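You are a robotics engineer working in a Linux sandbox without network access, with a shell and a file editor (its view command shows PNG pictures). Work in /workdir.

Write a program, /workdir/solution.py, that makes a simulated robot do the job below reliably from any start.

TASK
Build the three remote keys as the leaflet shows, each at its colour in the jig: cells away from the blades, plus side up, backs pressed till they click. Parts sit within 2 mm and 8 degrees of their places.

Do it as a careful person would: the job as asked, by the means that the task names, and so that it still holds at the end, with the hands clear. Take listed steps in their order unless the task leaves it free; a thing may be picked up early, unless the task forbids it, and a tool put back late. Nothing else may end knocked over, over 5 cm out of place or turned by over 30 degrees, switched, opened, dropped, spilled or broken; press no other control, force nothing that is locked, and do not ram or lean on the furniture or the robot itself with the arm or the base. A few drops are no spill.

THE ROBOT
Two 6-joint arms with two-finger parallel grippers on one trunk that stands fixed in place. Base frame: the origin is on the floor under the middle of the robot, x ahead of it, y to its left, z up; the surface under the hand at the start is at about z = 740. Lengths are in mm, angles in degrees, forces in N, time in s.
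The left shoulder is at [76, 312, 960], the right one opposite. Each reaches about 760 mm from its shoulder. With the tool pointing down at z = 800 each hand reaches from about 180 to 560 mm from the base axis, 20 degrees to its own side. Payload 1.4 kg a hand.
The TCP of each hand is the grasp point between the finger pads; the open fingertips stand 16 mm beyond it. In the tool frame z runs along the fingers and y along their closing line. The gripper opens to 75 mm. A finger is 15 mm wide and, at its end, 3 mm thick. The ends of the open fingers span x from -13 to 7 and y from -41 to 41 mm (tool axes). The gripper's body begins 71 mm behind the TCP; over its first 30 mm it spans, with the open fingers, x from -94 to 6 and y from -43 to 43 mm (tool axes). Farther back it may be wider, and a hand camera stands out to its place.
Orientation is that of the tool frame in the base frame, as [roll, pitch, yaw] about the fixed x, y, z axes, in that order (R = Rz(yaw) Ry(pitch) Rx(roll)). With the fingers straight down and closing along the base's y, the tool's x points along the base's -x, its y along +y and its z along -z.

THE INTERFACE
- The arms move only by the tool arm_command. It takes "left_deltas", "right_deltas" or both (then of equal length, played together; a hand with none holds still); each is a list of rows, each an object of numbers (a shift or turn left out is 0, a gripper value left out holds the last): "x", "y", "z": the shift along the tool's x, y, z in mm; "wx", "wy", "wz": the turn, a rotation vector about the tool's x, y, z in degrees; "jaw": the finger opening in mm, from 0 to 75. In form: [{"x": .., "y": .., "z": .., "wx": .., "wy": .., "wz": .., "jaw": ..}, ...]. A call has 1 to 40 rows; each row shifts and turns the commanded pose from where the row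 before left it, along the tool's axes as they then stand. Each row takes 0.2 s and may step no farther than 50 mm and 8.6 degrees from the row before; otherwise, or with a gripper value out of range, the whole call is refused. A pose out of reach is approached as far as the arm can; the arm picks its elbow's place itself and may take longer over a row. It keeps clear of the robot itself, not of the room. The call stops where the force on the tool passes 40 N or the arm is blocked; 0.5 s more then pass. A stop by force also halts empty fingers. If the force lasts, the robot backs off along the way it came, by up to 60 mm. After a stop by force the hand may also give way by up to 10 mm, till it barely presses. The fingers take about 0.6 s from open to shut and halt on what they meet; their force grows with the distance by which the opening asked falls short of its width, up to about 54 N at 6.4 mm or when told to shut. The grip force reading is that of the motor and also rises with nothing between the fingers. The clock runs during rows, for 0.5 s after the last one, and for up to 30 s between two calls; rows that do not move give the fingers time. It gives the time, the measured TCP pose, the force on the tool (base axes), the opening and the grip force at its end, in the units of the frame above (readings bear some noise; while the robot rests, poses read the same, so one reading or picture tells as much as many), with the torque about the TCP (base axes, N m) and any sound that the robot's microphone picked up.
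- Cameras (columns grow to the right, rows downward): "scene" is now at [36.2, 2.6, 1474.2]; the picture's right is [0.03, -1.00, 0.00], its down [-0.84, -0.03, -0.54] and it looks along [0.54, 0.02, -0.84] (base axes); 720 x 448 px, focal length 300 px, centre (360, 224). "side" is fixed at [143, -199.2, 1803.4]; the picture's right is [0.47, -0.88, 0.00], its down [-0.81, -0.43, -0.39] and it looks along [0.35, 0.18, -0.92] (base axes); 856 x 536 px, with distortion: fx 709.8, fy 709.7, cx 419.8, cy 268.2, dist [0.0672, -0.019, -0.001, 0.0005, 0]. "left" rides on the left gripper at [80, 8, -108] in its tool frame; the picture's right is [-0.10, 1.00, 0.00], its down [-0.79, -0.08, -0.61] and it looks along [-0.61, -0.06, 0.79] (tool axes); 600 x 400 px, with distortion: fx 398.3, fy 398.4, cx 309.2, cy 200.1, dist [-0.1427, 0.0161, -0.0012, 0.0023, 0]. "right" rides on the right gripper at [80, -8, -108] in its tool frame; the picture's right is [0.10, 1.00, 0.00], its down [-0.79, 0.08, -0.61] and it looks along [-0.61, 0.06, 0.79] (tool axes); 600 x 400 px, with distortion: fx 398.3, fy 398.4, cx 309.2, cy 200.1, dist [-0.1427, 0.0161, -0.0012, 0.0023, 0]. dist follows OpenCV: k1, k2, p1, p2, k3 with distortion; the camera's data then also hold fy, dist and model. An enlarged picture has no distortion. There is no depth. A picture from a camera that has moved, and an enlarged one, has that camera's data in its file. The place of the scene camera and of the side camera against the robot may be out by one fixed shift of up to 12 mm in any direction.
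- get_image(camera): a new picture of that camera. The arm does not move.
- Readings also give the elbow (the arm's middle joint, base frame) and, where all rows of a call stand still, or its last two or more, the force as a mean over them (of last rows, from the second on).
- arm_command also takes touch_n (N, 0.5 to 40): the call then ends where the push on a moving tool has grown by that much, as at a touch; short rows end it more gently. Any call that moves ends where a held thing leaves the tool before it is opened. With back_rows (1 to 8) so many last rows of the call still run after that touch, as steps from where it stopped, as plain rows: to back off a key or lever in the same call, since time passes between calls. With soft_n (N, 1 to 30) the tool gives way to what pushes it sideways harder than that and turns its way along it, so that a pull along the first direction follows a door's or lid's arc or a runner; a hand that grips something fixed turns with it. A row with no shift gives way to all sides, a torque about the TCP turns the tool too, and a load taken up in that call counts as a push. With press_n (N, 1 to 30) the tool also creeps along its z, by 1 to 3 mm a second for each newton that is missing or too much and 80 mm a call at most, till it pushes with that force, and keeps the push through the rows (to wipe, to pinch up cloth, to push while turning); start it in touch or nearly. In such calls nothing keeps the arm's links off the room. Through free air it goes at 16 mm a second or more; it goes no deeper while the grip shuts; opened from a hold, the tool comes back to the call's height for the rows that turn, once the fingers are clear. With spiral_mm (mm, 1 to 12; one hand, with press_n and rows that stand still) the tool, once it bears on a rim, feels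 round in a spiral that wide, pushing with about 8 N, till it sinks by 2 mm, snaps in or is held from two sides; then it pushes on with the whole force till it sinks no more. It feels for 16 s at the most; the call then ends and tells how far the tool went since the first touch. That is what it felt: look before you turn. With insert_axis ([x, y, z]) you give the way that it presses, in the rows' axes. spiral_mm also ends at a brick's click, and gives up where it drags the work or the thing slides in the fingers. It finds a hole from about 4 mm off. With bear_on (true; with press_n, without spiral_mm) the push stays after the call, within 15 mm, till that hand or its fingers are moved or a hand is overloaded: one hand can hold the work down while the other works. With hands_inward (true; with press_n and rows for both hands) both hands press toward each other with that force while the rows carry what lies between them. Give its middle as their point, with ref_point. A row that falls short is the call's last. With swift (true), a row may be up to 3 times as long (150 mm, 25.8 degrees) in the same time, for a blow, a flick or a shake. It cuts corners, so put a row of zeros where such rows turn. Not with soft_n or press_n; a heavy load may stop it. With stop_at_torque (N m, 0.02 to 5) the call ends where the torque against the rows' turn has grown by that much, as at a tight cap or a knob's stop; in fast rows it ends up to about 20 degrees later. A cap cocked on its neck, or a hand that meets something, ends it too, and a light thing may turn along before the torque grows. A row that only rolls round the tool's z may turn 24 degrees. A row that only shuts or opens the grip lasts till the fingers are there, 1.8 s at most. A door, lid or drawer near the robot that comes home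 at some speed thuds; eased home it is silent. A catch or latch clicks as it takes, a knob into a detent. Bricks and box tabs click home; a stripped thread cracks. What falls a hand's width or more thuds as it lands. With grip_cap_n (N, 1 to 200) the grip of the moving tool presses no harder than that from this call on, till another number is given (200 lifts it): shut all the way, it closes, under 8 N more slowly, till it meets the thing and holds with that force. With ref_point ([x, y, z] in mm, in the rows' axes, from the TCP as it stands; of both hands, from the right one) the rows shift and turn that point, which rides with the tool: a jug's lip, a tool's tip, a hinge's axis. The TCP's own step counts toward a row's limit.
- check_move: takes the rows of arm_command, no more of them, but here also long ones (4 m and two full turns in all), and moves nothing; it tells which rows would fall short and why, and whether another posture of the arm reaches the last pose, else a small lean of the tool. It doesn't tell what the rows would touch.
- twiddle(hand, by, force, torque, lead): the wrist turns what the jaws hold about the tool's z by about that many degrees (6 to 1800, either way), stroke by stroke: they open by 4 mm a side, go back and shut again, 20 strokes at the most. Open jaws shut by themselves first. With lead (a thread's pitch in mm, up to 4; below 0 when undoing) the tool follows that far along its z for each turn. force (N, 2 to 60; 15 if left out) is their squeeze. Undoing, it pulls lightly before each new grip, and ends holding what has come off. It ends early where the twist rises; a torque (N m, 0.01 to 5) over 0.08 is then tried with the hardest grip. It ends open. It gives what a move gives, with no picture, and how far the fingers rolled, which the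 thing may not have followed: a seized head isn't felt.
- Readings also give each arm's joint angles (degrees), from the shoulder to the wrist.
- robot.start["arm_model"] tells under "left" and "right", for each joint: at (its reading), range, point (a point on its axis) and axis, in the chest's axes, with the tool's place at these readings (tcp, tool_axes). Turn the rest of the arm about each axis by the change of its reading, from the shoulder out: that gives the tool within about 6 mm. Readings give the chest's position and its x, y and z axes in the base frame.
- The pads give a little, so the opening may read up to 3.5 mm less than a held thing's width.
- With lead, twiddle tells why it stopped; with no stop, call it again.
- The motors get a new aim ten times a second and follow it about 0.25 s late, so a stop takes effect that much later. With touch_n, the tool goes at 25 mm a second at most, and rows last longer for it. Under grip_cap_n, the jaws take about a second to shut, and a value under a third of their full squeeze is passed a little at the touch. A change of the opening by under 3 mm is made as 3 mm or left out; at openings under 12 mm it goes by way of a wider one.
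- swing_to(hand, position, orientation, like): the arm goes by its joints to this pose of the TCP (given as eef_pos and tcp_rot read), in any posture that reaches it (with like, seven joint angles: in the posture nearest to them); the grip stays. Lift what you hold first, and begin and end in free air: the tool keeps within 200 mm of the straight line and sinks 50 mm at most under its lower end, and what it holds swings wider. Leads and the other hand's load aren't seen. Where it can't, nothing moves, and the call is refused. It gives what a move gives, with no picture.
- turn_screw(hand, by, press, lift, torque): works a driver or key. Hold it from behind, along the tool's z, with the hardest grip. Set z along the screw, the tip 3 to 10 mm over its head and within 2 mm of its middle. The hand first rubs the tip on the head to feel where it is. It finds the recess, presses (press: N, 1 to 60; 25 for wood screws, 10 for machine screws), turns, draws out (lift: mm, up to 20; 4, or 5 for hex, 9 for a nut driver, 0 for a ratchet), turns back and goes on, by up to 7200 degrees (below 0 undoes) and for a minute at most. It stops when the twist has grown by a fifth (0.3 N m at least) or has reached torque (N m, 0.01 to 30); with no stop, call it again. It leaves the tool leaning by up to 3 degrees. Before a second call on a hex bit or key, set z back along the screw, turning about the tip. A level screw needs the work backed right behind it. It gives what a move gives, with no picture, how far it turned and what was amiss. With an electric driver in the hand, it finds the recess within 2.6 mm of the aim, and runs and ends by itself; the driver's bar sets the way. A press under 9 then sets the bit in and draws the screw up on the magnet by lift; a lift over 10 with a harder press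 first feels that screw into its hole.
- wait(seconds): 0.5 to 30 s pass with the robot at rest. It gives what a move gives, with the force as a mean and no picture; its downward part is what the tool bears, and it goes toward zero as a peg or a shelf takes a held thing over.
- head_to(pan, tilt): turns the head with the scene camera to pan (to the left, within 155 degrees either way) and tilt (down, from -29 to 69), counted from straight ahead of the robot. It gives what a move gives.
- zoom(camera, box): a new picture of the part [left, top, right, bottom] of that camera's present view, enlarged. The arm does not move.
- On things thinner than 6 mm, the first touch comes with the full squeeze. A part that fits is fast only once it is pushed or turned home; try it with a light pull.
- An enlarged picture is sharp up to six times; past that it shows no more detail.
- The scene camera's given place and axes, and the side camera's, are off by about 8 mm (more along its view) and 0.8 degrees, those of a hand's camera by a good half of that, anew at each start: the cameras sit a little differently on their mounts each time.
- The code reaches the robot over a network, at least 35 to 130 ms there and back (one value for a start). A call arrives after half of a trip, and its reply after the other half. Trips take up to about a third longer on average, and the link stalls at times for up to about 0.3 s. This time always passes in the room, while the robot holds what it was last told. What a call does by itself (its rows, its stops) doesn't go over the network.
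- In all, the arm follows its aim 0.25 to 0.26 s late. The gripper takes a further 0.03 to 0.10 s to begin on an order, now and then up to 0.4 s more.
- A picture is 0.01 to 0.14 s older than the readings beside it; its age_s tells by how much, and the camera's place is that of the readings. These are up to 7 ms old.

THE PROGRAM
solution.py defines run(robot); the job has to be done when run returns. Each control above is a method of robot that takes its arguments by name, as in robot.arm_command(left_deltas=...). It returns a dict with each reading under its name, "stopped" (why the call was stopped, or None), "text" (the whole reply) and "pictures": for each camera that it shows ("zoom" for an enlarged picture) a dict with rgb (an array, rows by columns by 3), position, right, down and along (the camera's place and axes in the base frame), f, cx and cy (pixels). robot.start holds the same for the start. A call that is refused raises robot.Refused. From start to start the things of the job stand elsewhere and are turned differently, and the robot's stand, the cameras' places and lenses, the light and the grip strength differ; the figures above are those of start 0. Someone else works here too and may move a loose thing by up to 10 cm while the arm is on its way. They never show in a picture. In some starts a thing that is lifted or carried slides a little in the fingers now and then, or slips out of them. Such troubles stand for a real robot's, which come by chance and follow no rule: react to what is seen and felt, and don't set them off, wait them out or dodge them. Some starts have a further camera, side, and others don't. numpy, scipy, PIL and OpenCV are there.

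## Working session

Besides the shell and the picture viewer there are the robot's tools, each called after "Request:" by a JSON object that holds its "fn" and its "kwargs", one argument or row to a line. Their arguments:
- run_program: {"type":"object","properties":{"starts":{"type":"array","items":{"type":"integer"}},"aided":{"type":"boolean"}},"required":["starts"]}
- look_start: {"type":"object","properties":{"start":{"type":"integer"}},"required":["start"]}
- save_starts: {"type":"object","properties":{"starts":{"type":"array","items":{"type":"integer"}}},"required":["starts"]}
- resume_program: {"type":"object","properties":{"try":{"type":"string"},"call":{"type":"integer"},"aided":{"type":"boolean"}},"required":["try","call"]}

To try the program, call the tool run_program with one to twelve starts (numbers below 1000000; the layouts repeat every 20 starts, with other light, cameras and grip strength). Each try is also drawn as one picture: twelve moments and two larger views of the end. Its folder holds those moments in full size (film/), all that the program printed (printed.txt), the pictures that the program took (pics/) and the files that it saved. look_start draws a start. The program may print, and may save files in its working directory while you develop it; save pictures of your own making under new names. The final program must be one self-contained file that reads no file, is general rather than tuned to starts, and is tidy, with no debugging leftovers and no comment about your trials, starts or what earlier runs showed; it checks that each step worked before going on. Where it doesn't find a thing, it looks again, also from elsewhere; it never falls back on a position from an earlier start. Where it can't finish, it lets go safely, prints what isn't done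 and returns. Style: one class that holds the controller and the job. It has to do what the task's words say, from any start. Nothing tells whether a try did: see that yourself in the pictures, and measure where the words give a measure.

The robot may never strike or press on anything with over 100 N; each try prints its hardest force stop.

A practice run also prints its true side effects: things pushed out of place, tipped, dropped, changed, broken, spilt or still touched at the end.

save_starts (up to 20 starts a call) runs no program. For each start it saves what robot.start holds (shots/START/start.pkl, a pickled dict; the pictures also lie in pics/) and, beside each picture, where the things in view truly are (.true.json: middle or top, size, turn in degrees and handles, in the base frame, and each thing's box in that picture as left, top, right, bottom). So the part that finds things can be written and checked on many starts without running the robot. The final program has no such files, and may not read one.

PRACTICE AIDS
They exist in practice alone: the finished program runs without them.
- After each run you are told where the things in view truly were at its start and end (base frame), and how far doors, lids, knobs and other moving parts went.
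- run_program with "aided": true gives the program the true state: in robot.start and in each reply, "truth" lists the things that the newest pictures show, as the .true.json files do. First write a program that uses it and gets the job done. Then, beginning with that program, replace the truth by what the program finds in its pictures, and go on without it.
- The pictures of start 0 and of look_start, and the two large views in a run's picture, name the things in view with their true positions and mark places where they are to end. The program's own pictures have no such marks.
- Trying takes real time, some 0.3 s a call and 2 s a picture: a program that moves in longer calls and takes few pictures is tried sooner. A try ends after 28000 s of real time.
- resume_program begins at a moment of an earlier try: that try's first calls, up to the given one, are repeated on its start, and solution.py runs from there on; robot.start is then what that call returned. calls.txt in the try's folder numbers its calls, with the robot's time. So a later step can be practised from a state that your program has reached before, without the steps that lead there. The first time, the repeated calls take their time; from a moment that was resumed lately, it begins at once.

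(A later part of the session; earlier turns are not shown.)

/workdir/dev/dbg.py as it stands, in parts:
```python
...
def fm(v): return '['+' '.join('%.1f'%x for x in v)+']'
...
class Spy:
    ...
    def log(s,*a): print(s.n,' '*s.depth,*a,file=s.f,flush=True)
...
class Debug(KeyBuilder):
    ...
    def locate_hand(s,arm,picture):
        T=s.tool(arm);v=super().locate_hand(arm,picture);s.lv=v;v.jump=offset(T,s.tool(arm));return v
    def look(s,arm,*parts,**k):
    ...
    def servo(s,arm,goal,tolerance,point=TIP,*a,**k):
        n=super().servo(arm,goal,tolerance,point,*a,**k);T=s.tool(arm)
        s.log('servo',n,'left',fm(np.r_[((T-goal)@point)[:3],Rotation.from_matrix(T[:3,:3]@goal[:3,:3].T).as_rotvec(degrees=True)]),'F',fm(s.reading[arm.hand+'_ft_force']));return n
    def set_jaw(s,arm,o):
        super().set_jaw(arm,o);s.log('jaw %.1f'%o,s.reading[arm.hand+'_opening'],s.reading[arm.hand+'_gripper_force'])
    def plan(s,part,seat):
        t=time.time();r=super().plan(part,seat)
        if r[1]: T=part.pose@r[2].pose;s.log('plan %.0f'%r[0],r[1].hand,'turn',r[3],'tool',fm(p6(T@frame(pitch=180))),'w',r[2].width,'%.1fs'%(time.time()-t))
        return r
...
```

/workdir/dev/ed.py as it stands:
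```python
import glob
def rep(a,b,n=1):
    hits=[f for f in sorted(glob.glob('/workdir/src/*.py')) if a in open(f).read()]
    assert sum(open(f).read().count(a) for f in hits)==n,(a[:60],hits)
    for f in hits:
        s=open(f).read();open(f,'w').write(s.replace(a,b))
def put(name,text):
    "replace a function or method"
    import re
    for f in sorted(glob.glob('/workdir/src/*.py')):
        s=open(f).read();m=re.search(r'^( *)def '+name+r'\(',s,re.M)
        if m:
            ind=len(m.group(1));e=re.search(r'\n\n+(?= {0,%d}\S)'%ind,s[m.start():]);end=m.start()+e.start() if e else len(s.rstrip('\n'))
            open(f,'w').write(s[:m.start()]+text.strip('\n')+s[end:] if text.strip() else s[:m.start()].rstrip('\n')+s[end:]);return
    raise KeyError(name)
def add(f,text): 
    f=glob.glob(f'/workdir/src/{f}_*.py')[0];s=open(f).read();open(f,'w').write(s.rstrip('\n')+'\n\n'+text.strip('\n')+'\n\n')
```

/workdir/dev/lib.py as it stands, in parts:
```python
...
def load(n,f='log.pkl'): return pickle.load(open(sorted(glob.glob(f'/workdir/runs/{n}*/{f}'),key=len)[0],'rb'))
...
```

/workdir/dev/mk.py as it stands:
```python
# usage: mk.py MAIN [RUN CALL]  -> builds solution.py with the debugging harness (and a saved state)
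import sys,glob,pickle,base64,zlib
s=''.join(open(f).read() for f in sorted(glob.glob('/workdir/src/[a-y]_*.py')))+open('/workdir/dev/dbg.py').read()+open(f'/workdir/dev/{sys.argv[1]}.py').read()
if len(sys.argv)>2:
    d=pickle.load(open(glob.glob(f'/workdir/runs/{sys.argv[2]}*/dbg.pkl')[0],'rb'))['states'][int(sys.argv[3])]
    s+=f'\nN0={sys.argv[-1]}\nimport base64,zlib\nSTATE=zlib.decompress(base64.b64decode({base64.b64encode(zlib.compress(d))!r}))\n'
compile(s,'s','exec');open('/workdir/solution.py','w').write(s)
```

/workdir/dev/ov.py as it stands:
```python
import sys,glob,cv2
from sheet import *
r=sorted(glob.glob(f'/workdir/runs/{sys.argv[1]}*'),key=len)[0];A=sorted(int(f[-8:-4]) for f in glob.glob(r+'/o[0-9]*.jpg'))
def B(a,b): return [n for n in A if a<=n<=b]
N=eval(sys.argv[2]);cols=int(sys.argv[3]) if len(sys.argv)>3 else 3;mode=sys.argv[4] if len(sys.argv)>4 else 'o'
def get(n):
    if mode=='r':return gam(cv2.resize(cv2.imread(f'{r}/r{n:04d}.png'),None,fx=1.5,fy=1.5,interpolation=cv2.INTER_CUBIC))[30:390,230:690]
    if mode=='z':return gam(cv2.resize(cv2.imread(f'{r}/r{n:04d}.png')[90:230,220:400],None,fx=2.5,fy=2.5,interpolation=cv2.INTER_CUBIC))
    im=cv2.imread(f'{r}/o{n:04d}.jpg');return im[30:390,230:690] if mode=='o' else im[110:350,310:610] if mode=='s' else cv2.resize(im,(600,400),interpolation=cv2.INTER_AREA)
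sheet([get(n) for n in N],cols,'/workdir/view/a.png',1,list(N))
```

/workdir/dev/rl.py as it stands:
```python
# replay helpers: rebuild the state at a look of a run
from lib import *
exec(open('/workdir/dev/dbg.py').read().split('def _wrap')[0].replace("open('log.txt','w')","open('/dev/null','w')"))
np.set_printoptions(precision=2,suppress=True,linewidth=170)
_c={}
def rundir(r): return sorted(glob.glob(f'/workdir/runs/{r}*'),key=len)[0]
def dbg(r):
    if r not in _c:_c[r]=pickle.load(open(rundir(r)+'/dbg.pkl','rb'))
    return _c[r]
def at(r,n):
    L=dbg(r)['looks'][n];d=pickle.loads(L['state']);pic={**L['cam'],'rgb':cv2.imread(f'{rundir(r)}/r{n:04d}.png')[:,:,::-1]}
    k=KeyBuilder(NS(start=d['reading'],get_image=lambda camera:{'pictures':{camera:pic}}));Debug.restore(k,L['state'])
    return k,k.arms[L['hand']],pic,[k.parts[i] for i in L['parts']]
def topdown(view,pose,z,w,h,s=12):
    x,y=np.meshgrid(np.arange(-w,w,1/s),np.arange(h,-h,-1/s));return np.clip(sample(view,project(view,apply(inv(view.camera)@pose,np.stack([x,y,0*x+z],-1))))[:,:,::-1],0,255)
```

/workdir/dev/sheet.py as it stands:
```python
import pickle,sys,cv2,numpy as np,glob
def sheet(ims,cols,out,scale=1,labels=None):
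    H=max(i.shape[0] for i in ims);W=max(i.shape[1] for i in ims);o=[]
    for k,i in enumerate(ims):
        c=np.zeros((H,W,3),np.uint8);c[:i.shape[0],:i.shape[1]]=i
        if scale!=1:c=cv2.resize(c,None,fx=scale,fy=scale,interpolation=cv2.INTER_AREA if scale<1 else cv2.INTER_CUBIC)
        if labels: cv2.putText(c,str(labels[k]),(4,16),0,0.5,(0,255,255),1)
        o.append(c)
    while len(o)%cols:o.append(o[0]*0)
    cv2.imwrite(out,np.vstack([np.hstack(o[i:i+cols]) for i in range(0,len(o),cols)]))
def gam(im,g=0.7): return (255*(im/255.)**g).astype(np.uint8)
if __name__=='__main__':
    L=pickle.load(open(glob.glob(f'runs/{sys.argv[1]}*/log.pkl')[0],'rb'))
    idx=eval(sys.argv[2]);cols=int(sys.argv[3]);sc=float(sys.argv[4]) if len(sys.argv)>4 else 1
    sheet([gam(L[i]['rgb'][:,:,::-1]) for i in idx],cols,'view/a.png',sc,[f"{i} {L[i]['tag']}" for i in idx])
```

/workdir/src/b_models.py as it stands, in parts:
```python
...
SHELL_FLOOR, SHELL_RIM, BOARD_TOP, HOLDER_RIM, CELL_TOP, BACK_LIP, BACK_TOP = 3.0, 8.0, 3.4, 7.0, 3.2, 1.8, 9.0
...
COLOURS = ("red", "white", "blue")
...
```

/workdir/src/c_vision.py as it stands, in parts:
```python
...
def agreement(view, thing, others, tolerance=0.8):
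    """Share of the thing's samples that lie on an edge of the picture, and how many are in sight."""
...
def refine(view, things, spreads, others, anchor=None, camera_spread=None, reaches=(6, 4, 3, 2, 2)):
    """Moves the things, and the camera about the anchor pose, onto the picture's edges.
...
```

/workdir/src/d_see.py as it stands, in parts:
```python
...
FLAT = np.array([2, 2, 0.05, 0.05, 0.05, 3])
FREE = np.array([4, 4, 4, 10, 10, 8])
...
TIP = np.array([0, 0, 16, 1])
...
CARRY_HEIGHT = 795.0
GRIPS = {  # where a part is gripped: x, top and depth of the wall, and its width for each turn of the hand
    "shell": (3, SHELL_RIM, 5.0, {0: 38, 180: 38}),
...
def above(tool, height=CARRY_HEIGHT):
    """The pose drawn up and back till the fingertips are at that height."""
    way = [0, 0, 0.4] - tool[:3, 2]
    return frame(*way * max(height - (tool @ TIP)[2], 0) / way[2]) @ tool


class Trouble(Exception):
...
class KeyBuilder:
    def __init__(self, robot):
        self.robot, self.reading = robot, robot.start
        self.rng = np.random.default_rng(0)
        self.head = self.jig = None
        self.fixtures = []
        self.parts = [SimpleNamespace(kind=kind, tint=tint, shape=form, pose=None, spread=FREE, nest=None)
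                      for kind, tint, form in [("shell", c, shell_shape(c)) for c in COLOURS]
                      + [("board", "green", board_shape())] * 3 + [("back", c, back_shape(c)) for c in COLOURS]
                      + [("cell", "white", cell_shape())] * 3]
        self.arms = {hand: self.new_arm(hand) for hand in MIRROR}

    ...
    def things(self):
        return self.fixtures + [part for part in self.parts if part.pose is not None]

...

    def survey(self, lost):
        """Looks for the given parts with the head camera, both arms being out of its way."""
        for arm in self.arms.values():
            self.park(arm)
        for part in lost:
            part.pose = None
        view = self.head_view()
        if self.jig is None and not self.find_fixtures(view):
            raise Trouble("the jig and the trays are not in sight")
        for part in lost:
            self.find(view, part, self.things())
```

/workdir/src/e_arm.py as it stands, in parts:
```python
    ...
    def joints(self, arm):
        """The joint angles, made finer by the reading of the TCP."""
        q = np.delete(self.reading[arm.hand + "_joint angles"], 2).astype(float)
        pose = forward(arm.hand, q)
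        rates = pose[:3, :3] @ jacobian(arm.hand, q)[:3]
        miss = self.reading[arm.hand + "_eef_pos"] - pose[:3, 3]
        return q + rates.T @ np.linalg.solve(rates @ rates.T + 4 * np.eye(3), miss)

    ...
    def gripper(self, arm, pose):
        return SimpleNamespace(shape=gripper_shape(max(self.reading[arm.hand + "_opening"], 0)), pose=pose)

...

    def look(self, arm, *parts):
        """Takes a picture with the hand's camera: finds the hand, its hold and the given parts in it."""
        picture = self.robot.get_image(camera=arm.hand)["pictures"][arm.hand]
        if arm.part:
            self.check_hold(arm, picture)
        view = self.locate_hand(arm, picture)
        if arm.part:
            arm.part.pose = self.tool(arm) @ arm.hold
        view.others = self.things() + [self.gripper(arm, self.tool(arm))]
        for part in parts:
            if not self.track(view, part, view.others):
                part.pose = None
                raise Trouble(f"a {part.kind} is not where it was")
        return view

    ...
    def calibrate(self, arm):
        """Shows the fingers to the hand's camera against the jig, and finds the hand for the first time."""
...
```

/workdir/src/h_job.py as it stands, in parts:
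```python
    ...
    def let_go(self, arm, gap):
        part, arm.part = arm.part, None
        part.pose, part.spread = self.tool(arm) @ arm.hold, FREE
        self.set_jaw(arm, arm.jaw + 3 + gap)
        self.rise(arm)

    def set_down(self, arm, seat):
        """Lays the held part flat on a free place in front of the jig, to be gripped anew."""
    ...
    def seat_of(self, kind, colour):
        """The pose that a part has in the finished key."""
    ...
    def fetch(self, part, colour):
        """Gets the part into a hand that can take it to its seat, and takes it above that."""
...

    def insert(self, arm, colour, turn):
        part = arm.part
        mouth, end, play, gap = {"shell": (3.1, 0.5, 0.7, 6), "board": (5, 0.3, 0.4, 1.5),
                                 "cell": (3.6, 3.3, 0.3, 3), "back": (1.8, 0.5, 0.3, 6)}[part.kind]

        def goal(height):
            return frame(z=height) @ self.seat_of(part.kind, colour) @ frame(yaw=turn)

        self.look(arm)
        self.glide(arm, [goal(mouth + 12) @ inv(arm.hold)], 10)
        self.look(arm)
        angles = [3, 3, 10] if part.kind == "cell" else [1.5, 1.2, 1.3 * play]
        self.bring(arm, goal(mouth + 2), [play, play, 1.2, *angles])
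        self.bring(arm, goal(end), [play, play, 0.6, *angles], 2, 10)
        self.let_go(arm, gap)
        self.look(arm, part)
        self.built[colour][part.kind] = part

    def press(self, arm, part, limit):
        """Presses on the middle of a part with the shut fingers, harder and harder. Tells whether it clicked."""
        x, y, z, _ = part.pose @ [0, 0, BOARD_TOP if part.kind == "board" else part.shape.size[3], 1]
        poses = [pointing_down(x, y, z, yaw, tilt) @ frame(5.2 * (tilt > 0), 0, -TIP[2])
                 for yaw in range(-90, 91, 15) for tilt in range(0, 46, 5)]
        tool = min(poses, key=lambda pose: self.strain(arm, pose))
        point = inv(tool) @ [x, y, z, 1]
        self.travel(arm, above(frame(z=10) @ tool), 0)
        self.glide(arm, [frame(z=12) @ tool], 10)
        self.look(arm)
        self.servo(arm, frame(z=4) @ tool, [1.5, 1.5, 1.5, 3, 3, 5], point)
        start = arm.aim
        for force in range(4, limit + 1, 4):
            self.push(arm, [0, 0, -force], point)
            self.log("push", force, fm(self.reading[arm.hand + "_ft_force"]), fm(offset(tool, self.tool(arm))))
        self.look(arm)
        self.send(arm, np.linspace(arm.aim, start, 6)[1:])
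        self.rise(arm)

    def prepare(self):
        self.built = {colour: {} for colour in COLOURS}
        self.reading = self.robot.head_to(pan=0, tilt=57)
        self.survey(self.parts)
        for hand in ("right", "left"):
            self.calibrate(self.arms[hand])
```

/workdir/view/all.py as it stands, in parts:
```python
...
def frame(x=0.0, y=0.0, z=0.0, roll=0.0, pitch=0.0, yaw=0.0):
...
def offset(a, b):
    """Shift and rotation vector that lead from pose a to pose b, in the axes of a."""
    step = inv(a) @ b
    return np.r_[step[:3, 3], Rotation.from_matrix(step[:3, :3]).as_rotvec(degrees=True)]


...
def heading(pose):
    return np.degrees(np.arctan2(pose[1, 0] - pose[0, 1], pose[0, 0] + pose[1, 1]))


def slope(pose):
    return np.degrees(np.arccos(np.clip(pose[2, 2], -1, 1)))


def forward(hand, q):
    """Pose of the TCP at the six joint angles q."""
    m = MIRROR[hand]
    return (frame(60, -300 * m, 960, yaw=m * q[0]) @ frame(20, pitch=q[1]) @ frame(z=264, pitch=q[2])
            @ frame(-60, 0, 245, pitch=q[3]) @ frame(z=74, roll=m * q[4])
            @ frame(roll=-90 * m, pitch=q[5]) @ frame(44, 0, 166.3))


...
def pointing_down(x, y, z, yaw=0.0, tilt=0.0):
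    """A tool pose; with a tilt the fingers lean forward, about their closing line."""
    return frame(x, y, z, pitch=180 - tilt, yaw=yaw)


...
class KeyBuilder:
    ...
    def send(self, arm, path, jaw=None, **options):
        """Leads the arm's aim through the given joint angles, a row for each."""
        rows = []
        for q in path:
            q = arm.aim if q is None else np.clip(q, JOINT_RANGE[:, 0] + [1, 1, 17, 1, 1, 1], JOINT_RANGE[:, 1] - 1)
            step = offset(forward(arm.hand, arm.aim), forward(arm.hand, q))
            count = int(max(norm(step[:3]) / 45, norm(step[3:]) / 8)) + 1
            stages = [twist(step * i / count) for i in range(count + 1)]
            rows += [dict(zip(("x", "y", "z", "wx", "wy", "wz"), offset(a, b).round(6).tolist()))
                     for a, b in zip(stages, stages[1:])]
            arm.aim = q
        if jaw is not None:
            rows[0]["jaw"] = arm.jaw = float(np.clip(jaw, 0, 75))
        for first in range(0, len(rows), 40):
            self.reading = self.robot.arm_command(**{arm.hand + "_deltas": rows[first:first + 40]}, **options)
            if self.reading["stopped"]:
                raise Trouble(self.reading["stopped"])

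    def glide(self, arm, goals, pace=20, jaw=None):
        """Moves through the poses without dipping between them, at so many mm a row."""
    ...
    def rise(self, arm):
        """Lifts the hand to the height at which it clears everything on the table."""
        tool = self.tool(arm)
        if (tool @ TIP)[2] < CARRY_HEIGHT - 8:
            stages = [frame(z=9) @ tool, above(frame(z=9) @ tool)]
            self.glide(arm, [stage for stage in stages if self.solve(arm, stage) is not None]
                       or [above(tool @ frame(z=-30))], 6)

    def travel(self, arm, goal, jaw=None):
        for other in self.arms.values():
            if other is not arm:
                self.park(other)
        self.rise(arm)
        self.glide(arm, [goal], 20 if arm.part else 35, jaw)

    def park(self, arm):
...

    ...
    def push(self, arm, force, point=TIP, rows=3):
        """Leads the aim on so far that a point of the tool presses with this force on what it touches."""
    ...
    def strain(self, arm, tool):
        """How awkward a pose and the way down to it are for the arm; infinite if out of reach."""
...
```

```bash
cd /workdir && grep -v '^ \|^Trace\|^<run' runs/015_start15/log.txt | tail -n +10; cd dev; python3 ov.py 015 "A[-20:]" 5 s
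```

```text
115   jaw 17.0 18.8 20.5
117   look l cam 0.93/273/1 jump 2.4 0.2 held 0.84 [0.0 0.1 -16.9 -0.3 -0.3 49.9] at [540.5 261.3 791.6 -0.3 0.1 103.1]
118  INSERT left white 75
119   look l cam 0.92/350/1 jump 3.3 0.5 held 0.77 [0.0 0.1 -16.9 -0.3 -0.2 49.9] at [455.5 30.5 799.8 -0.7 -0.9 75.6]
121   look l cam 0.92/337/1 jump 2.2 0.3 held 0.85 [0.0 0.0 -16.9 -0.2 -0.2 49.9] at [452.3 31.8 774.2 -0.2 -0.9 75.5]
124   servo 3 left [0.2 0.1 0.3 0.2 0.2 -0.0] F [-1.0 0.1 1.0]
125   look l cam 0.88/322/1 jump 0.7 0.0 held 0.87 [0.0 0.0 -16.9 -0.2 -0.2 49.9] at [452.5 28.8 762.9 -0.2 -0.6 75.3]
125   servo 0 left [0.3 0.1 -0.4 0.2 0.2 -0.0] F [-1.0 0.1 1.0]
135   servo 10 left [1.2 -1.2 0.8 -0.2 -0.1 -0.5] F [-1.9 -0.8 0.5]
136   look l cam 0.86/326/1 jump 2.5 0.3 held 0.82 [0.0 0.1 -16.9 -0.2 -0.2 49.9] at [451.9 25.7 761.8 -0.5 -0.2 74.5]
146   servo 10 left [0.2 -1.1 0.7 -0.0 0.1 -0.3] F [2.8 -3.1 2.0]
147   look l cam 0.87/318/1 jump 0.2 0.0 held 0.90 [0.0 0.1 -16.9 -0.1 -0.2 49.9] at [452.4 27.5 761.4 -0.3 -0.4 75.0]
147   LET_GO left 3
148    jaw 23.0 22.7 0.0
150   look l cam 0.90/358/1 jump 1.1 0.2 cell 0.99 [453.0 27.0 758.5 1.0 2.5 75.0]
150  PRESS left cell9 28
153   look l cam 0.83/531/1 jump 2.9 0.4
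155   servo 2 left [0.2 -0.1 -0.3 0.1 0.0 -0.0] F [6.3 -4.8 -1.2]
156   push 4 [-0.6 1.0 2.6] [0.2 -0.2 -1.7 -0.1 0.3 0.1]
157   push 8 [-3.7 1.6 5.4] [0.3 -0.6 -0.7 -0.1 0.3 0.1]
158   push 12 [3.6 -2.9 11.6] [0.3 -0.7 0.3 -0.0 0.4 0.1]
159   push 16 [-6.3 4.1 13.2] [1.3 -0.3 1.5 0.0 0.6 0.0]
160   push 20 [-4.3 2.7 18.8] [2.1 -1.0 2.3 0.0 0.7 0.0]
161   push 24 [0.2 1.6 21.4] [2.1 -1.1 3.2 0.1 0.6 0.0]
162   push 28 [-0.8 0.7 25.8] [2.7 -1.3 4.5 0.1 0.7 0.0]
163   look l cam 0.79/382/2 jump 5.8 0.6
166  jaw 60.0 59.4 0.2
167  look l cam 0.83/591/2 jump 7.1 0.7 cell 0.97 [453.8 28.3 757.5 -1.4 1.3 75.0]
167  PICK back7 
167   plan 60 right turn 180 tool [536.4 -152.4 769.3 -0.0 -20.0 0.4] w 38 0.1s
170   look r cam 0.91/235/1 jump 1.0 0.3 back 0.98 [538.9 -152.3 749.0 0.0 0.0 -179.7]F
172   look r cam 0.91/215/1 jump 1.2 0.2 back 0.97 [539.0 -152.3 749.0 0.0 0.0 -179.7]F
174   servo 2 left [-0.7 -1.0 0.4 -0.0 0.2 -0.2] F [-2.9 -1.0 1.1]
175   look r cam 0.85/206/1 jump 0.3 0.1 back 0.96 [539.1 -152.2 749.0 0.0 0.0 -179.6]F
178   servo 3 left [-0.4 -0.2 -0.2 -0.1 -0.3 -0.2] F [1.1 -0.1 1.2]
179   look r cam 0.62/201/2 jump 0.6 0.1 back 0.89 [539.0 -151.9 749.0 0.0 0.0 -179.6]F
179   servo 0 left [0.2 -0.8 -0.6 0.0 -0.2 -0.3] F [1.1 -0.1 1.2]
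180   jaw 35.0 37.2 21.6
182   look r cam 0.89/143/1 jump 2.0 0.2 held 0.86 [-4.5 -0.0 -19.2 -0.0 -20.2 -179.8] at [532.2 -154.8 791.3 -0.1 0.5 180.0]
183  INSERT right white 180
184   look r cam 0.89/314/1 jump 0.8 0.1 held 0.71 [-4.4 -0.0 -19.1 -0.0 -20.0 -179.9] at [459.3 27.3 793.9 -0.1 0.2 -179.5]
186   look r cam 0.86/323/1 jump 2.4 0.3 held 0.84 [-4.3 -0.0 -19.1 -0.0 -19.9 -179.9] at [463.6 30.4 772.7 -0.1 0.5 -179.0]
192   servo 6 left [0.2 -0.2 -0.1 -0.0 -0.2 0.0] F [-2.0 -0.4 1.6]
193   look r cam 0.76/297/1 jump 0.3 0.1 held 0.88 [-4.3 -0.0 -19.1 -0.0 -19.9 -179.9] at [467.2 28.0 761.8 0.1 0.2 -179.4]
205   servo 12 left [-0.3 0.1 -0.3 -0.0 -0.1 0.0] F [-2.7 -2.6 0.6]
206   look r cam 0.79/287/1 jump 0.6 0.1 held 0.88 [-4.3 -0.0 -19.2 -0.0 -19.9 -179.9] at [467.0 28.2 761.6 -0.1 0.1 -179.5]
206   servo 0 left [0.2 -0.2 -0.4 0.1 -0.1 -0.1] F [-2.7 -2.6 0.6]
216   servo 10 left [-0.3 -0.0 0.4 0.1 -0.0 -0.0] F [-7.7 -6.6 0.6]
217   look r cam 0.78/288/1 jump 0.9 0.1 held 0.89 [-4.2 -0.0 -19.2 0.0 -19.8 -179.9] at [467.2 28.2 759.5 -0.1 0.2 -179.5]
227   servo 10 left [0.1 0.9 0.6 0.3 -0.1 -0.1] F [-1.5 -1.3 3.0]
228   look r cam 0.80/294/1 jump 0.8 0.1 held 0.90 [-4.2 -0.0 -19.2 0.0 -19.8 -179.9] at [467.5 28.9 759.4 -0.3 0.1 -179.6]
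228   LET_GO right 6
229    jaw 44.0 44.2 0.1
231   look r cam 0.86/319/1 jump 1.2 0.2 back 0.96 [467.2 28.5 759.2 0.0 0.4 -179.6]
231  PRESS right back7 28
234   look r cam 0.84/485/1 jump 2.8 0.3
239   servo 5 left [-1.1 1.3 0.6 -0.1 -0.1 -0.0] F [-0.8 0.0 1.3]
240   push 4 [4.1 2.4 3.5] [-0.3 3.3 -4.6 0.0 -0.0 -0.2]
241   push 8 [0.1 0.4 6.9] [1.1 3.0 -3.6 0.0 0.2 -0.3]
242   push 12 [0.5 -0.4 11.4] [1.9 3.3 -3.3 0.1 0.3 -0.3]
243   SOUND heard: snap ['stopped', 'text', 'time', 'chest position', 'chest axes', 'head pan, tilt', 'heard', 'truth', 'pictures']
243   push 16 [2.8 3.1 13.4] [2.9 2.8 -2.4 0.1 0.5 -0.3]
244   push 20 [0.5 -0.1 18.5] [5.4 3.5 -2.0 0.1 0.9 -0.4]
245   push 24 [2.5 2.5 22.4] [8.4 2.4 -0.9 0.2 1.3 -0.5]
246   push 28 [2.5 2.0 26.4] [9.6 1.7 -0.2 0.2 1.2 -0.4]
247   look r cam 0.26/434/2 jump 0.2 0.1
250  jaw 60.0 59.9 0.0
251  look r cam 0.83/390/1 jump 1.1 0.1 back 0.80 [467.7 28.2 758.4 0.4 0.1 -179.6]
```

View /workdir/view/a.png

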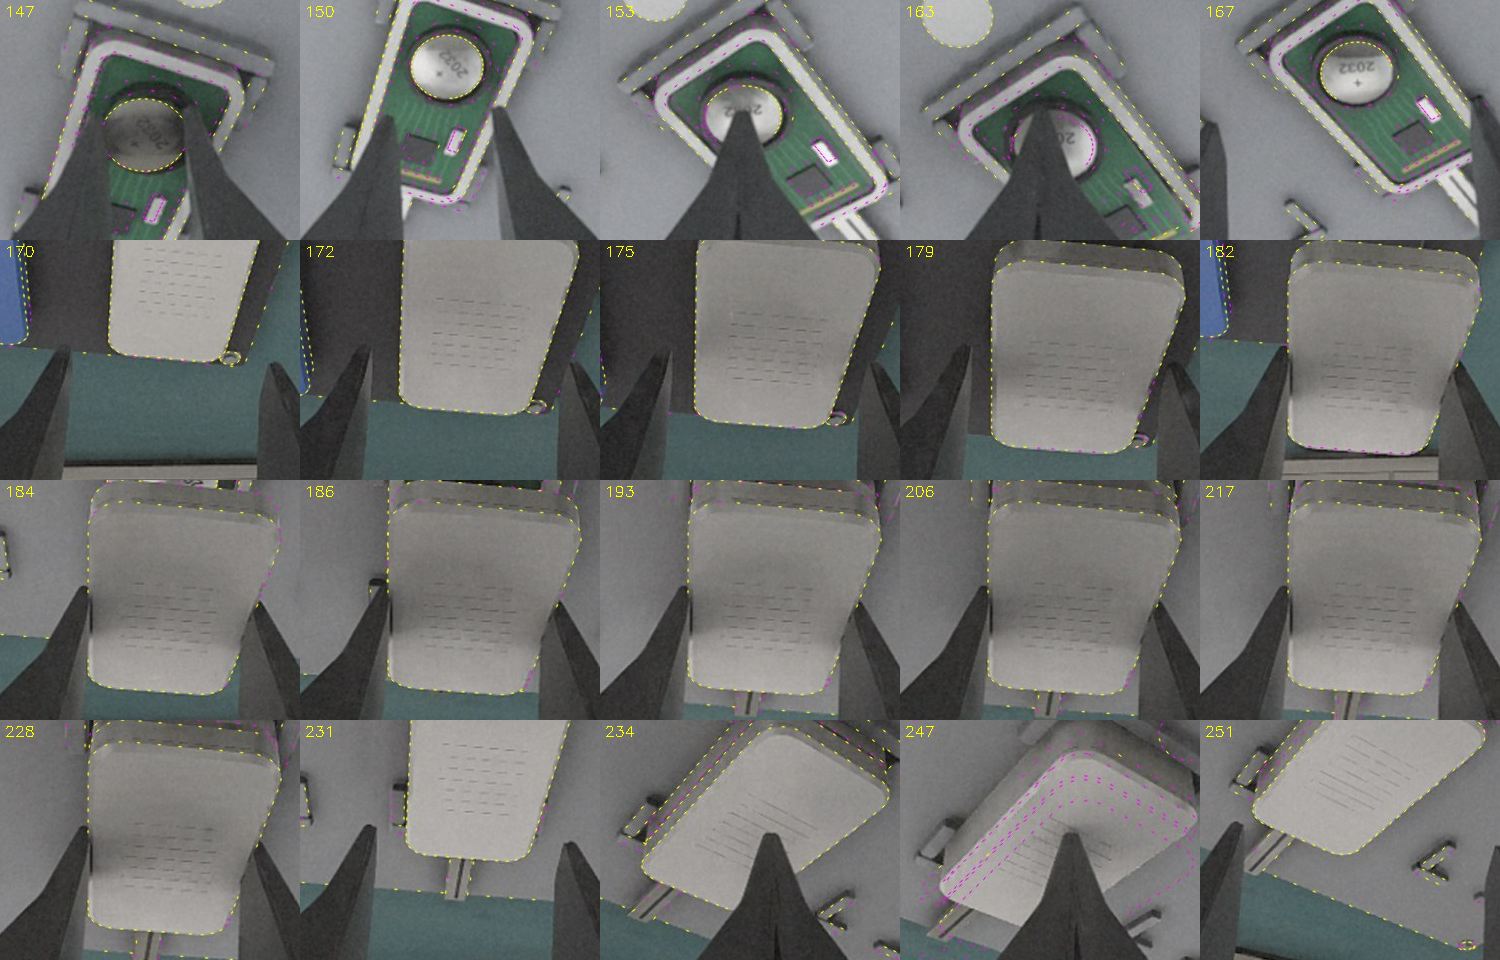

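```bash
cd /workdir/dev && export OMP_NUM_THREADS=1 && cat > x.py <<'E'
from rl import *
for s in range(20):
    f=glob.glob(f'/workdir/shots/{s}/pics/*scene*.true.json')[0];t=json.load(open(f));t=t if isinstance(t,list) else t.get('things',t)
    if s==0:print(t[0])
    print(s,' '.join('%s(%d,%d,%d y%d t%d)'%(x['name'][-4:],*x['centre'],(x['yaw']+90+180)%360-180,x['tilt']) for x in t if x['name']=='key back' and (abs(x['centre'][2]-754)>1 or x['tilt']>1)))
print([c[1].get('heard') for c in dbg('015')['calls'] if 'heard' in c[1]])
ims=[]
for n in (172,234):
    k,arm,pic,P=at('015',n);v=k.locate_hand(arm,pic)
    im=topdown(v,k.parts[7].pose,9,38,22,9);ims.append(np.clip((im-cv2.GaussianBlur(im,(0,0),15))*5+128,0,255).astype(np.uint8))
sheet(ims,2,'/workdir/view/a.png',1)
E
python3 x.py
```

```text
{'name': 'key shell', 'centre': [457.0, 188.0, 759.0], 'size': [38.0, 108.0, 8.0], 'yaw': -88.0, 'tilt': 0, 'foot_top_z': [755.0, 763.0], 'box': [296, 213, 312, 247]}
0 back(642,-376,748 y108 t10) back(625,-183,748 y15 t7)
1 back(568,-407,744 y84 t0) back(668,-314,744 y67 t0)
2 back(575,-387,747 y-75 t6)
3 back(607,-364,744 y114 t0) back(662,-119,744 y-70 t0) back(645,-234,748 y-171 t7)
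4 back(704,-185,744 y139 t0) back(623,-65,748 y26 t9)
5 back(583,-138,751 y154 t12)
6 back(692,-272,744 y155 t0) back(544,-120,753 y-151 t21)
7 back(549,-521,744 y-73 t0) back(581,-323,748 y113 t9) back(577,-430,748 y56 t8)
8 back(420,-362,744 y-66 t0) back(651,-192,744 y-90 t0)
9 back(485,-513,744 y132 t0) back(710,-426,744 y128 t0)
10 back(708,-447,744 y107 t0) back(600,-216,756 y97 t0)
11 back(573,-439,744 y-131 t0) back(601,-161,747 y143 t12) back(707,-283,744 y-36 t0)
12 back(688,-320,744 y-104 t0) back(578,-193,756 y40 t0)
13 back(655,-307,744 y-131 t0) back(580,-182,754 y176 t18)
14 back(714,-273,744 y69 t0) back(617,-19,744 y172 t0)
15 back(493,-366,744 y-7 t0)
16 back(676,-300,744 y-24 t0) back(628,-32,744 y-106 t0)
17 back(591,-425,744 y-53 t0)
18 back(559,-419,744 y-167 t0) back(675,-300,744 y-72 t0)
19 back(686,-222,744 y74 t0) back(619,-132,747 y-52 t12)
['snap']
```

View /workdir/view/a.png

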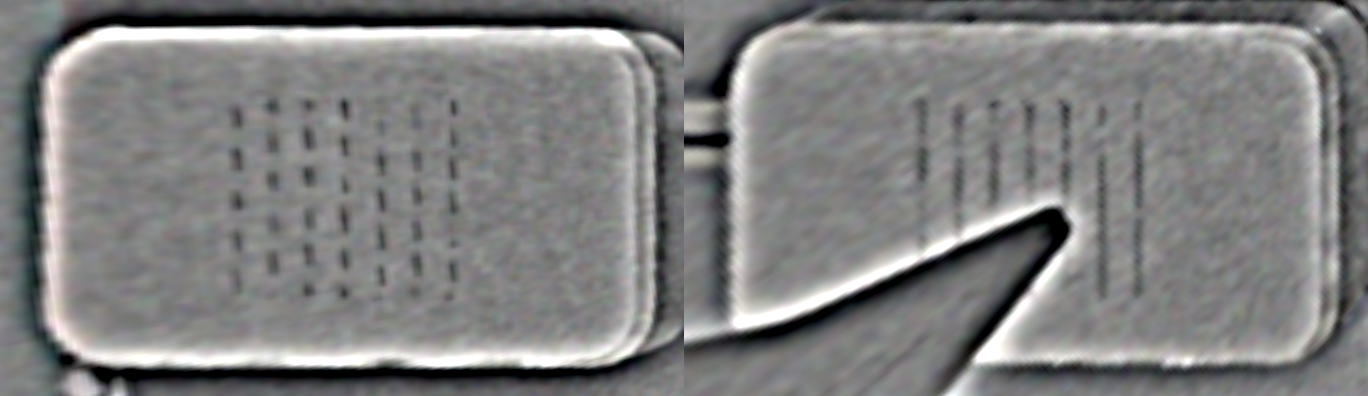

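```bash
cd /workdir/dev && export OMP_NUM_THREADS=1 && python3 - <<'E'
from ed import *
rep('''        self.fixtures = []
        self.parts = [SimpleNamespace(kind=kind, tint=tint, shape=form, pose=None, spread=FREE, nest=None)
''','''        self.fixtures, self.nests, self.clicks = [], {}, 0
        self.built = {colour: {} for colour in COLOURS}
        self.parts = [SimpleNamespace(kind=kind, tint=tint, shape=form, pose=None, spread=FREE)
''')
rep('''            if self.reading["stopped"]:
                raise Trouble(self.reading["stopped"])
''','''            self.clicks += "snap" in str(self.reading.get("heard"))
            if self.reading["stopped"]:
                reason = self.reading["stopped"]
                self.back_off(arm)
                raise Trouble(reason)

    def back_off(self, arm):
        """After a stop the arm's aim is unknown: lifts the hand into free air and sets the aim anew."""
        for height in (50, 30, 30):
            pose = forward(arm.hand, self.joints(arm))
            step = offset(pose, above(pose, (pose @ TIP)[2] + height))[:3] / 5
            self.reading = self.robot.arm_command(**{arm.hand + "_deltas": [dict(zip("xyz", step.tolist()))] * 5})
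            arm.aim = self.joints(arm)
            pose = forward(arm.hand, arm.aim)
            angles = Rotation.from_matrix(pose[:3, :3]).as_euler("xyz", degrees=True)
            try:
                self.reading = self.robot.swing_to(hand=arm.hand, position=pose[:3, 3].tolist(),
                                                   orientation=angles.tolist())
            except self.robot.Refused:
                continue
            if not self.reading["stopped"]:
                return
''')
rep('''        view.others = self.things() + [self.gripper(arm, self.tool(arm))]
''','''        view.others = self.things() + [self.gripper(arm, self.tool(arm))]
        for part in self.built[key].values() if key and view.located else ():
            self.follow(view, part)
''')
rep('''    def look(self, arm, *parts):''','''    def look(self, arm, *parts, key=None):''')
rep('''    def survey(self, lost):''','''    def follow(self, view, part):
        """Keeps up with a part of a key, which shifts within its play. Tells how well it shows."""
        trial = SimpleNamespace(**vars(part))
        others = [other for other in view.others if other is not part]
        refine(view, [trial], [FLAT / 4], others, reaches=(4, 3, 2, 2))
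        (share, count), (before, _) = agreement(view, trial, others), agreement(view, part, others)
        if count > 30 and share > max(before, 0.55):
            part.pose = trial.pose
        return max(share, before)

    def survey(self, lost):''')
put('bring','''
    def bring(self, arm, colour, turn, height, tolerance, rounds, calls):
        """Moves the held part to that height over its seat, till a new picture finds it there."""
        for i in range(rounds):
            goal = self.seat_of(arm.part.kind, colour) @ frame(z=height, yaw=turn) @ inv(arm.hold)
            if not self.servo(arm, goal, (1 + 0.15 * i) * np.array(tolerance), arm.hold[:, 3], calls):
                break
            self.look(arm, key=colour)
''')
put('insert','''
    def insert(self, arm, colour, turn):
        """Lines the held part up over the mouth of its seat, lowers it into that and lets it go."""
        part = arm.part
        mouth, end, play, gap = SEATS[part.kind]
        angles = [3, 3, 10] if part.kind == "cell" else [1.5, 1.2, 1.3 * play]
        self.look(arm, key=colour)
        self.glide(arm, [self.seat_of(part.kind, colour) @ frame(z=mouth + 10, yaw=turn) @ inv(arm.hold)], 10)
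        self.look(arm, key=colour)
        for _ in range(3):
            self.bring(arm, colour, turn, mouth + 1.5, [play, play, 1, *angles], 6, 15)
            if part.kind == "cell":
                break
            self.bring(arm, colour, turn, end, [play + 0.7, play + 0.7, 0.7, 1.5, 1.5, 1.5], 2, 4)
            if offset(self.seat_of(part.kind, colour), part.pose)[2] < end + 1.3:
                break
        self.let_go(arm, gap)

    def seated(self, arm, part, colour):
        """Looks at a part that was let go, and tells whether it lies in its seat."""
        view = self.look(arm, part, key=colour)
        seat = self.seat_of(part.kind, colour)
        x, y, z = offset(seat, part.pose)[:3]
        period = {"cell": 1, "back": 180}.get(part.kind, 360)
        turn = (heading(inv(seat) @ part.pose) + period / 2) % period - period / 2
        others = [other for other in view.others if other is not part]
        flat = SimpleNamespace(shape=part.shape, pose=seat @ frame(yaw=heading(inv(seat) @ part.pose)))
        refine(view, [flat], [FLAT / 4], others, reaches=(4, 3, 2, 2))
        self.log("SEATED?", part.kind, fm([x, y, z, turn, slope(part.pose)]), "flat", fm(offset(seat, flat.pose)[:2]), "%.2f %.2f" % (agreement(view, flat, others)[0], agreement(view, part, others)[0]))
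        if max(abs(x), abs(y)) > 1.8 or abs(turn) > 4 or z > (1.7 if part.kind == "back" else 1.2) or slope(part.pose) > (6 if part.kind == "cell" else 2):
            return False
        if part.kind != "back":
            part.pose, part.spread = flat.pose, FLAT
        return True
''')
put('press','''
    def press(self, arm, part):
        """Presses on the middle of a back with the shut fingers, harder and harder till it clicks."""
        x, y, z, _ = part.pose @ [0, 0, BACK_TOP, 1]
        poses = [pointing_down(x, y, z, yaw, tilt) @ frame(5.2 * (tilt > 0), 0, -TIP[2])
                 for yaw in range(-90, 91, 15) for tilt in range(0, 46, 5)]
        tool = min(poses, key=lambda pose: self.strain(arm, pose))
        point = inv(tool) @ [x, y, z, 1]
        self.travel(arm, above(frame(z=10) @ tool), 0)
        self.glide(arm, [frame(z=12) @ tool], 10)
        self.look(arm)
        self.servo(arm, frame(z=2) @ tool, [1.5, 1.5, 1.2, 3, 3, 5], point)
        start, clicks = arm.aim, self.clicks
        for force in (3, 5, 8, 11, 14, 17, 20, 23, 26, 29, 32, 35):
            self.push(arm, [0, 0, -force], point)
            self.log("push", force, fm(self.reading[arm.hand + "_ft_force"]), fm(offset(tool, self.tool(arm))))
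            if self.clicks > clicks or norm(self.reading[arm.hand + "_ft_force"]) > 33:
                break
        self.send(arm, np.linspace(arm.aim, start, 6)[1:])
        self.rise(arm)
        self.set_jaw(arm, 60)
''')
put('prepare','''
    def prepare(self):
        self.reading = self.robot.head_to(pan=0, tilt=57)
        self.survey(self.parts)
        for arm in self.arms.values():
            self.calibrate(arm)

    def loose_parts(self):
        placed = [id(part) for key in self.built.values() for part in key.values()]
        return [part for part in self.parts if id(part) not in placed]

    def choose(self, kind, colour):
        """The loose part for this seat that is easiest to take there."""
        for again in (False, True):
            if again:
                self.survey(self.loose_parts())
            fitting = [part for part in self.loose_parts() if part.kind == kind and part.pose is not None
                       and (kind in ("board", "cell") or part.tint == colour)]
            if fitting:
                return min(fitting, key=lambda part: self.plan(part, self.seat_of(kind, colour))[0])
        raise Trouble(f"no {kind} for the {colour} key is in sight")

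    def fit_part(self, kind, colour):
        """Puts a part of this kind into the key, taking it up anew till it is seen to sit right."""
        part, clicks = self.choose(kind, colour), self.clicks
        for _ in range(4):
            arm, turn = self.fetch(part, colour)
            self.insert(arm, colour, turn)
            if self.seated(arm, part, colour):
                if kind == "back" and self.clicks == clicks:
                    self.press(arm, part)
                    self.seated(arm, part, colour)
                if kind != "back" or self.clicks > clicks:
                    self.built[colour][kind] = part
                    return
        raise Trouble(f"the {kind} of the {colour} key doesn't go home")

    def recover(self):
        """Gets the hands empty after a step went wrong."""
        for arm in self.arms.values():
            if arm.part and self.reading[arm.hand + "_opening"] < arm.jaw + 0.7:
                arm.part.pose = arm.part = None
            if arm.part:
                self.set_down(arm, self.jig.pose)

    def build(self):
        self.prepare()
        for kind in ORDER:
            for _ in range(12):
                colours = [colour for colour in COLOURS if kind not in self.built[colour]]
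                try:
                    self.recover()
                    if colours:
                        self.fit_part(kind, colours[0])
                except Trouble as trouble:
                    print(trouble)
            if colours:
                return
        for arm in self.arms.values():
            self.park(arm)
''')
rep('''GRIPS = {''','''ORDER = ("shell", "board", "cell", "back")
SEATS = {  # height at which a part meets the mouth of its seat, height of letting go, play, and room for the fingers
    "shell": (3.1, 0.7, 0.7, 6), "board": (5, 0.7, 0.4, 1.5), "cell": (3, 3.3, 0.27, 3), "back": (1.8, 1.2, 0.3, 6)}
GRIPS = {''')
E
cat > m1.py <<'E'
def main(k):
    k.build();print({c:list(b) for c,b in k.built.items()},k.clicks)
E
python3 mk.py m1
```

```text
(no output)
```

Request:
{"fn": "run_program", "kwargs": {
  "starts": [15,17,0,8],
  "aided": true
}}

```text
start 15: the program ran to its end; ended at 395 s after 353 calls; force stops 0; side effects: none; picture: runs/016_start15/film.png
truly, at the start (base frame, mm): key shell middle [453.0, 273.0, 759.0], turned -88.0 degrees; circuit board middle [447.0, -151.0, 759.0], turned -89.0 degrees; coin cell middle [554.0, 324.0, 748.0], turned -87.0 degrees; key shell middle [470.0, 206.0, 759.0], turned -95.0 degrees; circuit board middle [448.0, -215.0, 759.0], turned -89.0 degrees; coin cell middle [536.0, 264.0, 748.0], turned -96.0 degrees; key shell middle [470.0, 337.0, 759.0], turned -83.0 degrees; circuit board middle [449.0, -279.0, 759.0], turned -89.0 degrees; coin cell middle [553.0, 213.0, 757.0], turned -89.0 degrees; key back middle [493.0, -366.0, 744.0], turned -97.0 degrees; key back middle [537.0, -150.0, 754.0], turned -89.0 degrees; key back middle [538.0,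 -214.0, 754.0], turned -89.0 degrees
truly, at the end (base frame, mm): key shell middle [484.0, 105.0, 756.0], turned -89.0 degrees; circuit board middle [327.0, 47.0, 751.0], turned -89.0 degrees; coin cell middle [554.0, 324.0, 748.0], turned -87.0 degrees; key shell middle [484.0, 31.0, 756.0], turned -89.0 degrees; circuit board middle [328.0, 50.0, 757.0], turned -88.0 degrees; coin cell middle [536.0, 264.0, 748.0], turned -96.0 degrees; key shell middle [486.0, -44.0, 756.0], turned -89.0 degrees; circuit board middle [329.0, 50.0, 744.0], turned -88.0 degrees; coin cell middle [553.0, 213.0, 757.0], turned -89.0 degrees; key back middle [493.0, -366.0, 744.0], turned -97.0 degrees; key back middle [537.0, -150.0, 754.0], turned -89.0 degrees; key back middle [538.0, -214.0, 754.0], turned -89.0 degrees; leaflet middle [748.0, -58.0, 873.0], turned -78.0 degrees
a board is not where it was
a board is not where it was
a board is not where it was
a board is not where it was
a board is not where it was
a board is not where it was
a board is not where it was
a board is not where it was
a board is not where it was
a board is not where it was
a board is not where it was
a board is not where it was
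{'red': ['shell'], 'white': ['shell'], 'blue': ['shell']} 0

start 17: the program ran to its end; ended at 1143 s after 1230 calls; force stops 0; side effects: fob board is still touched; picture: runs/016_start17/film.png
truly, at the start (base frame, mm): key shell middle [500.0, 231.0, 759.0], turned -93.0 degrees; circuit board middle [493.0, -196.0, 759.0], turned -87.0 degrees; coin cell middle [580.0, 299.0, 757.0], turned -87.0 degrees; key shell middle [495.0, 168.0, 759.0], turned -89.0 degrees; circuit board middle [498.0, -258.0, 759.0], turned -86.0 degrees; coin cell middle [583.0, 235.0, 757.0], turned -87.0 degrees; key shell middle [488.0, 294.0, 759.0], turned -88.0 degrees; circuit board middle [500.0, -323.0, 759.0], turned -87.0 degrees; coin cell middle [586.0, 196.0, 748.0], turned -93.0 degrees; key back middle [591.0, -425.0, 744.0], turned -143.0 degrees; key back middle [583.0, -191.0, 754.0], turned -87.0 degrees; key back middle [586.0, -258.0, 754.0], turned -87.0 degrees
truly, at the end (base frame, mm): key shell middle [520.0, 63.0, 756.0], turned -87.0 degrees; circuit board middle [260.0, -421.0, 945.0], turned -168.0 degrees; coin cell middle [258.0, -407.0, 949.0], turned 157.0 degrees; key shell middle [524.0, -13.0, 756.0], turned -87.0 degrees; circuit board middle [507.0, -89.0, 759.0], turned -87.0 degrees; coin cell middle [488.0, 58.0, 757.0], turned 167.0 degrees; key shell middle [527.0, -88.0, 756.0], turned -87.0 degrees; circuit board middle [505.0, -14.0, 759.0], turned -87.0 degrees; coin cell middle [490.0, -15.0, 760.0], turned -90.0 degrees; key back middle [591.0, -425.0, 744.0], turned -143.0 degrees; key back middle [583.0, -191.0, 754.0], turned -87.0 degrees; key back middle [586.0, -258.0, 754.0], turned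 -87.0 degrees
a board is not where it was
a cell is not where it was
no grasp takes a cell to its place
a cell has left the fingers
a cell has left the fingers
a cell has left the fingers
a cell is not where it was
a cell has left the fingers
a cell is not where it was
no cell for the white key is in sight
no cell for the white key is in sight
no cell for the white key is in sight
{'red': ['shell', 'board', 'cell'], 'white': ['shell', 'board'], 'blue': ['shell', 'board']} 0

start 0: the program ran to its end; ended at 154 s after 181 calls; force stops 0; side effects: none; picture: runs/016_start0/film.png
truly, at the start (base frame, mm): key shell middle [457.0, 188.0, 759.0], turned -88.0 degrees; circuit board middle [475.0, -233.0, 759.0], turned -85.0 degrees; coin cell middle [533.0, 247.0, 748.0], turned -74.0 degrees; key shell middle [445.0, 126.0, 759.0], turned -88.0 degrees; circuit board middle [480.0, -303.0, 759.0], turned -87.0 degrees; coin cell middle [546.0, 201.0, 757.0], turned -85.0 degrees; key shell middle [439.0, 254.0, 759.0], turned -91.0 degrees; circuit board middle [487.0, -361.0, 759.0], turned -85.0 degrees; coin cell middle [547.0, 138.0, 757.0], turned -67.0 degrees; key back middle [642.0, -376.0, 748.0], turned 18.0 degrees; key back middle [625.0, -183.0, 748.0], turned -75.0 degrees; key back middle [571.0, -289.0, 754.0], turned -85.0 degrees
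truly, at the end (base frame, mm): key shell middle [491.0, 26.0, 756.0], turned -85.0 degrees; circuit board middle [475.0, -233.0, 759.0], turned -85.0 degrees; coin cell middle [533.0, 247.0, 748.0], turned -74.0 degrees; key shell middle [498.0, -50.0, 756.0], turned -85.0 degrees; circuit board middle [480.0, -303.0, 759.0], turned -87.0 degrees; coin cell middle [546.0, 201.0, 757.0], turned -85.0 degrees; key shell middle [439.0, 254.0, 759.0], turned -91.0 degrees; circuit board middle [487.0, -361.0, 759.0], turned -85.0 degrees; coin cell middle [547.0, 138.0, 757.0], turned -67.0 degrees; key back middle [642.0, -376.0, 748.0], turned 18.0 degrees; key back middle [625.0, -183.0, 748.0], turned -75.0 degrees; key back middle [571.0, -289.0, 754.0], turned -85.0 degrees
stopped in row 1 (right hand): the held thing left the tool; the commanded pose is now the measured one
no shell for the white key is in sight
no shell for the white key is in sight
no shell for the white key is in sight
no shell for the white key is in sight
no shell for the white key is in sight
no shell for the white key is in sight
no shell for the white key is in sight
no shell for the white key is in sight
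no shell for the white key is in sight
no shell for the white key is in sight
{'red': ['shell'], 'white': [], 'blue': []} 0

start 8: the program ran to its end; ended at 827 s after 949 calls; force stops 0; side effects: none; picture: runs/016_start8/film.png
truly, at the start (base frame, mm): key shell middle [503.0, 278.0, 759.0], turned -100.0 degrees; circuit board middle [450.0, -140.0, 759.0], turned -95.0 degrees; coin cell middle [606.0, 337.0, 757.0], turned -98.0 degrees; key shell middle [499.0, 218.0, 759.0], turned -95.0 degrees; circuit board middle [461.0, -205.0, 759.0], turned -96.0 degrees; coin cell middle [587.0, 275.0, 752.0], turned -92.0 degrees; key shell middle [511.0, 346.0, 759.0], turned -95.0 degrees; circuit board middle [437.0, -268.0, 759.0], turned -95.0 degrees; coin cell middle [595.0, 210.0, 757.0], turned -91.0 degrees; key back middle [420.0, -362.0, 744.0], turned -156.0 degrees; key back middle [539.0, -149.0, 754.0], turned -95.0 degrees; key back middle [651.0, -192.0, 744.0], turned 180.0 degrees
truly, at the end (base frame, mm): key shell middle [514.0, 110.0, 756.0], turned -96.0 degrees; circuit board middle [486.0, 39.0, 759.0], turned -95.0 degrees; coin cell middle [352.0, 53.0, 749.0], turned -149.0 degrees; key shell middle [506.0, 36.0, 756.0], turned -95.0 degrees; circuit board middle [348.0, 36.0, 744.0], turned -176.0 degrees; coin cell middle [587.0, 275.0, 752.0], turned -92.0 degrees; key shell middle [499.0, -38.0, 756.0], turned -95.0 degrees; circuit board middle [480.0, -36.0, 759.0], turned -95.0 degrees; coin cell middle [347.0, 51.0, 745.0], turned -78.0 degrees; key back middle [420.0, -362.0, 744.0], turned -156.0 degrees; key back middle [539.0, -149.0, 754.0], turned -95.0 degrees; key back middle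 [651.0, -192.0, 744.0], turned 180.0 degrees; leaflet middle [736.0, 75.0, 873.0], turned -94.0 degrees
a cell is not where it was
no grasp takes a cell to its place
no grasp takes a cell to its place
ine 1109, in fetch
    arm, turn = self.pick(part, seat)
                ~~~~~~~~~^^^^^^^^^^^^
  File "solution.py", line 1299, in f
    try: return getattr(KeyBuilder,name)(s,*a,**k)
                ~~~~~~~~~~~~~~~~~~~~~~~~^^^^^^^^^^
  File "solution.py", line 1035, in pick
    self.look(arm, part)
    ~~~~~~~~~^^^^^^^^^^^
  File "solution.py", line 1282, in look
    for q in parts: o+=f' {q.kind} '+('LOST' if q.pose is None else '%.2f '%agreement(v,q,ot)[0]+fm(p6(q.pose))+('F' if q.spread is FLAT else ''))
                                                                                          ^^
UnboundLocalError: cannot access local variable 'ot' where it is not associated with a value
```

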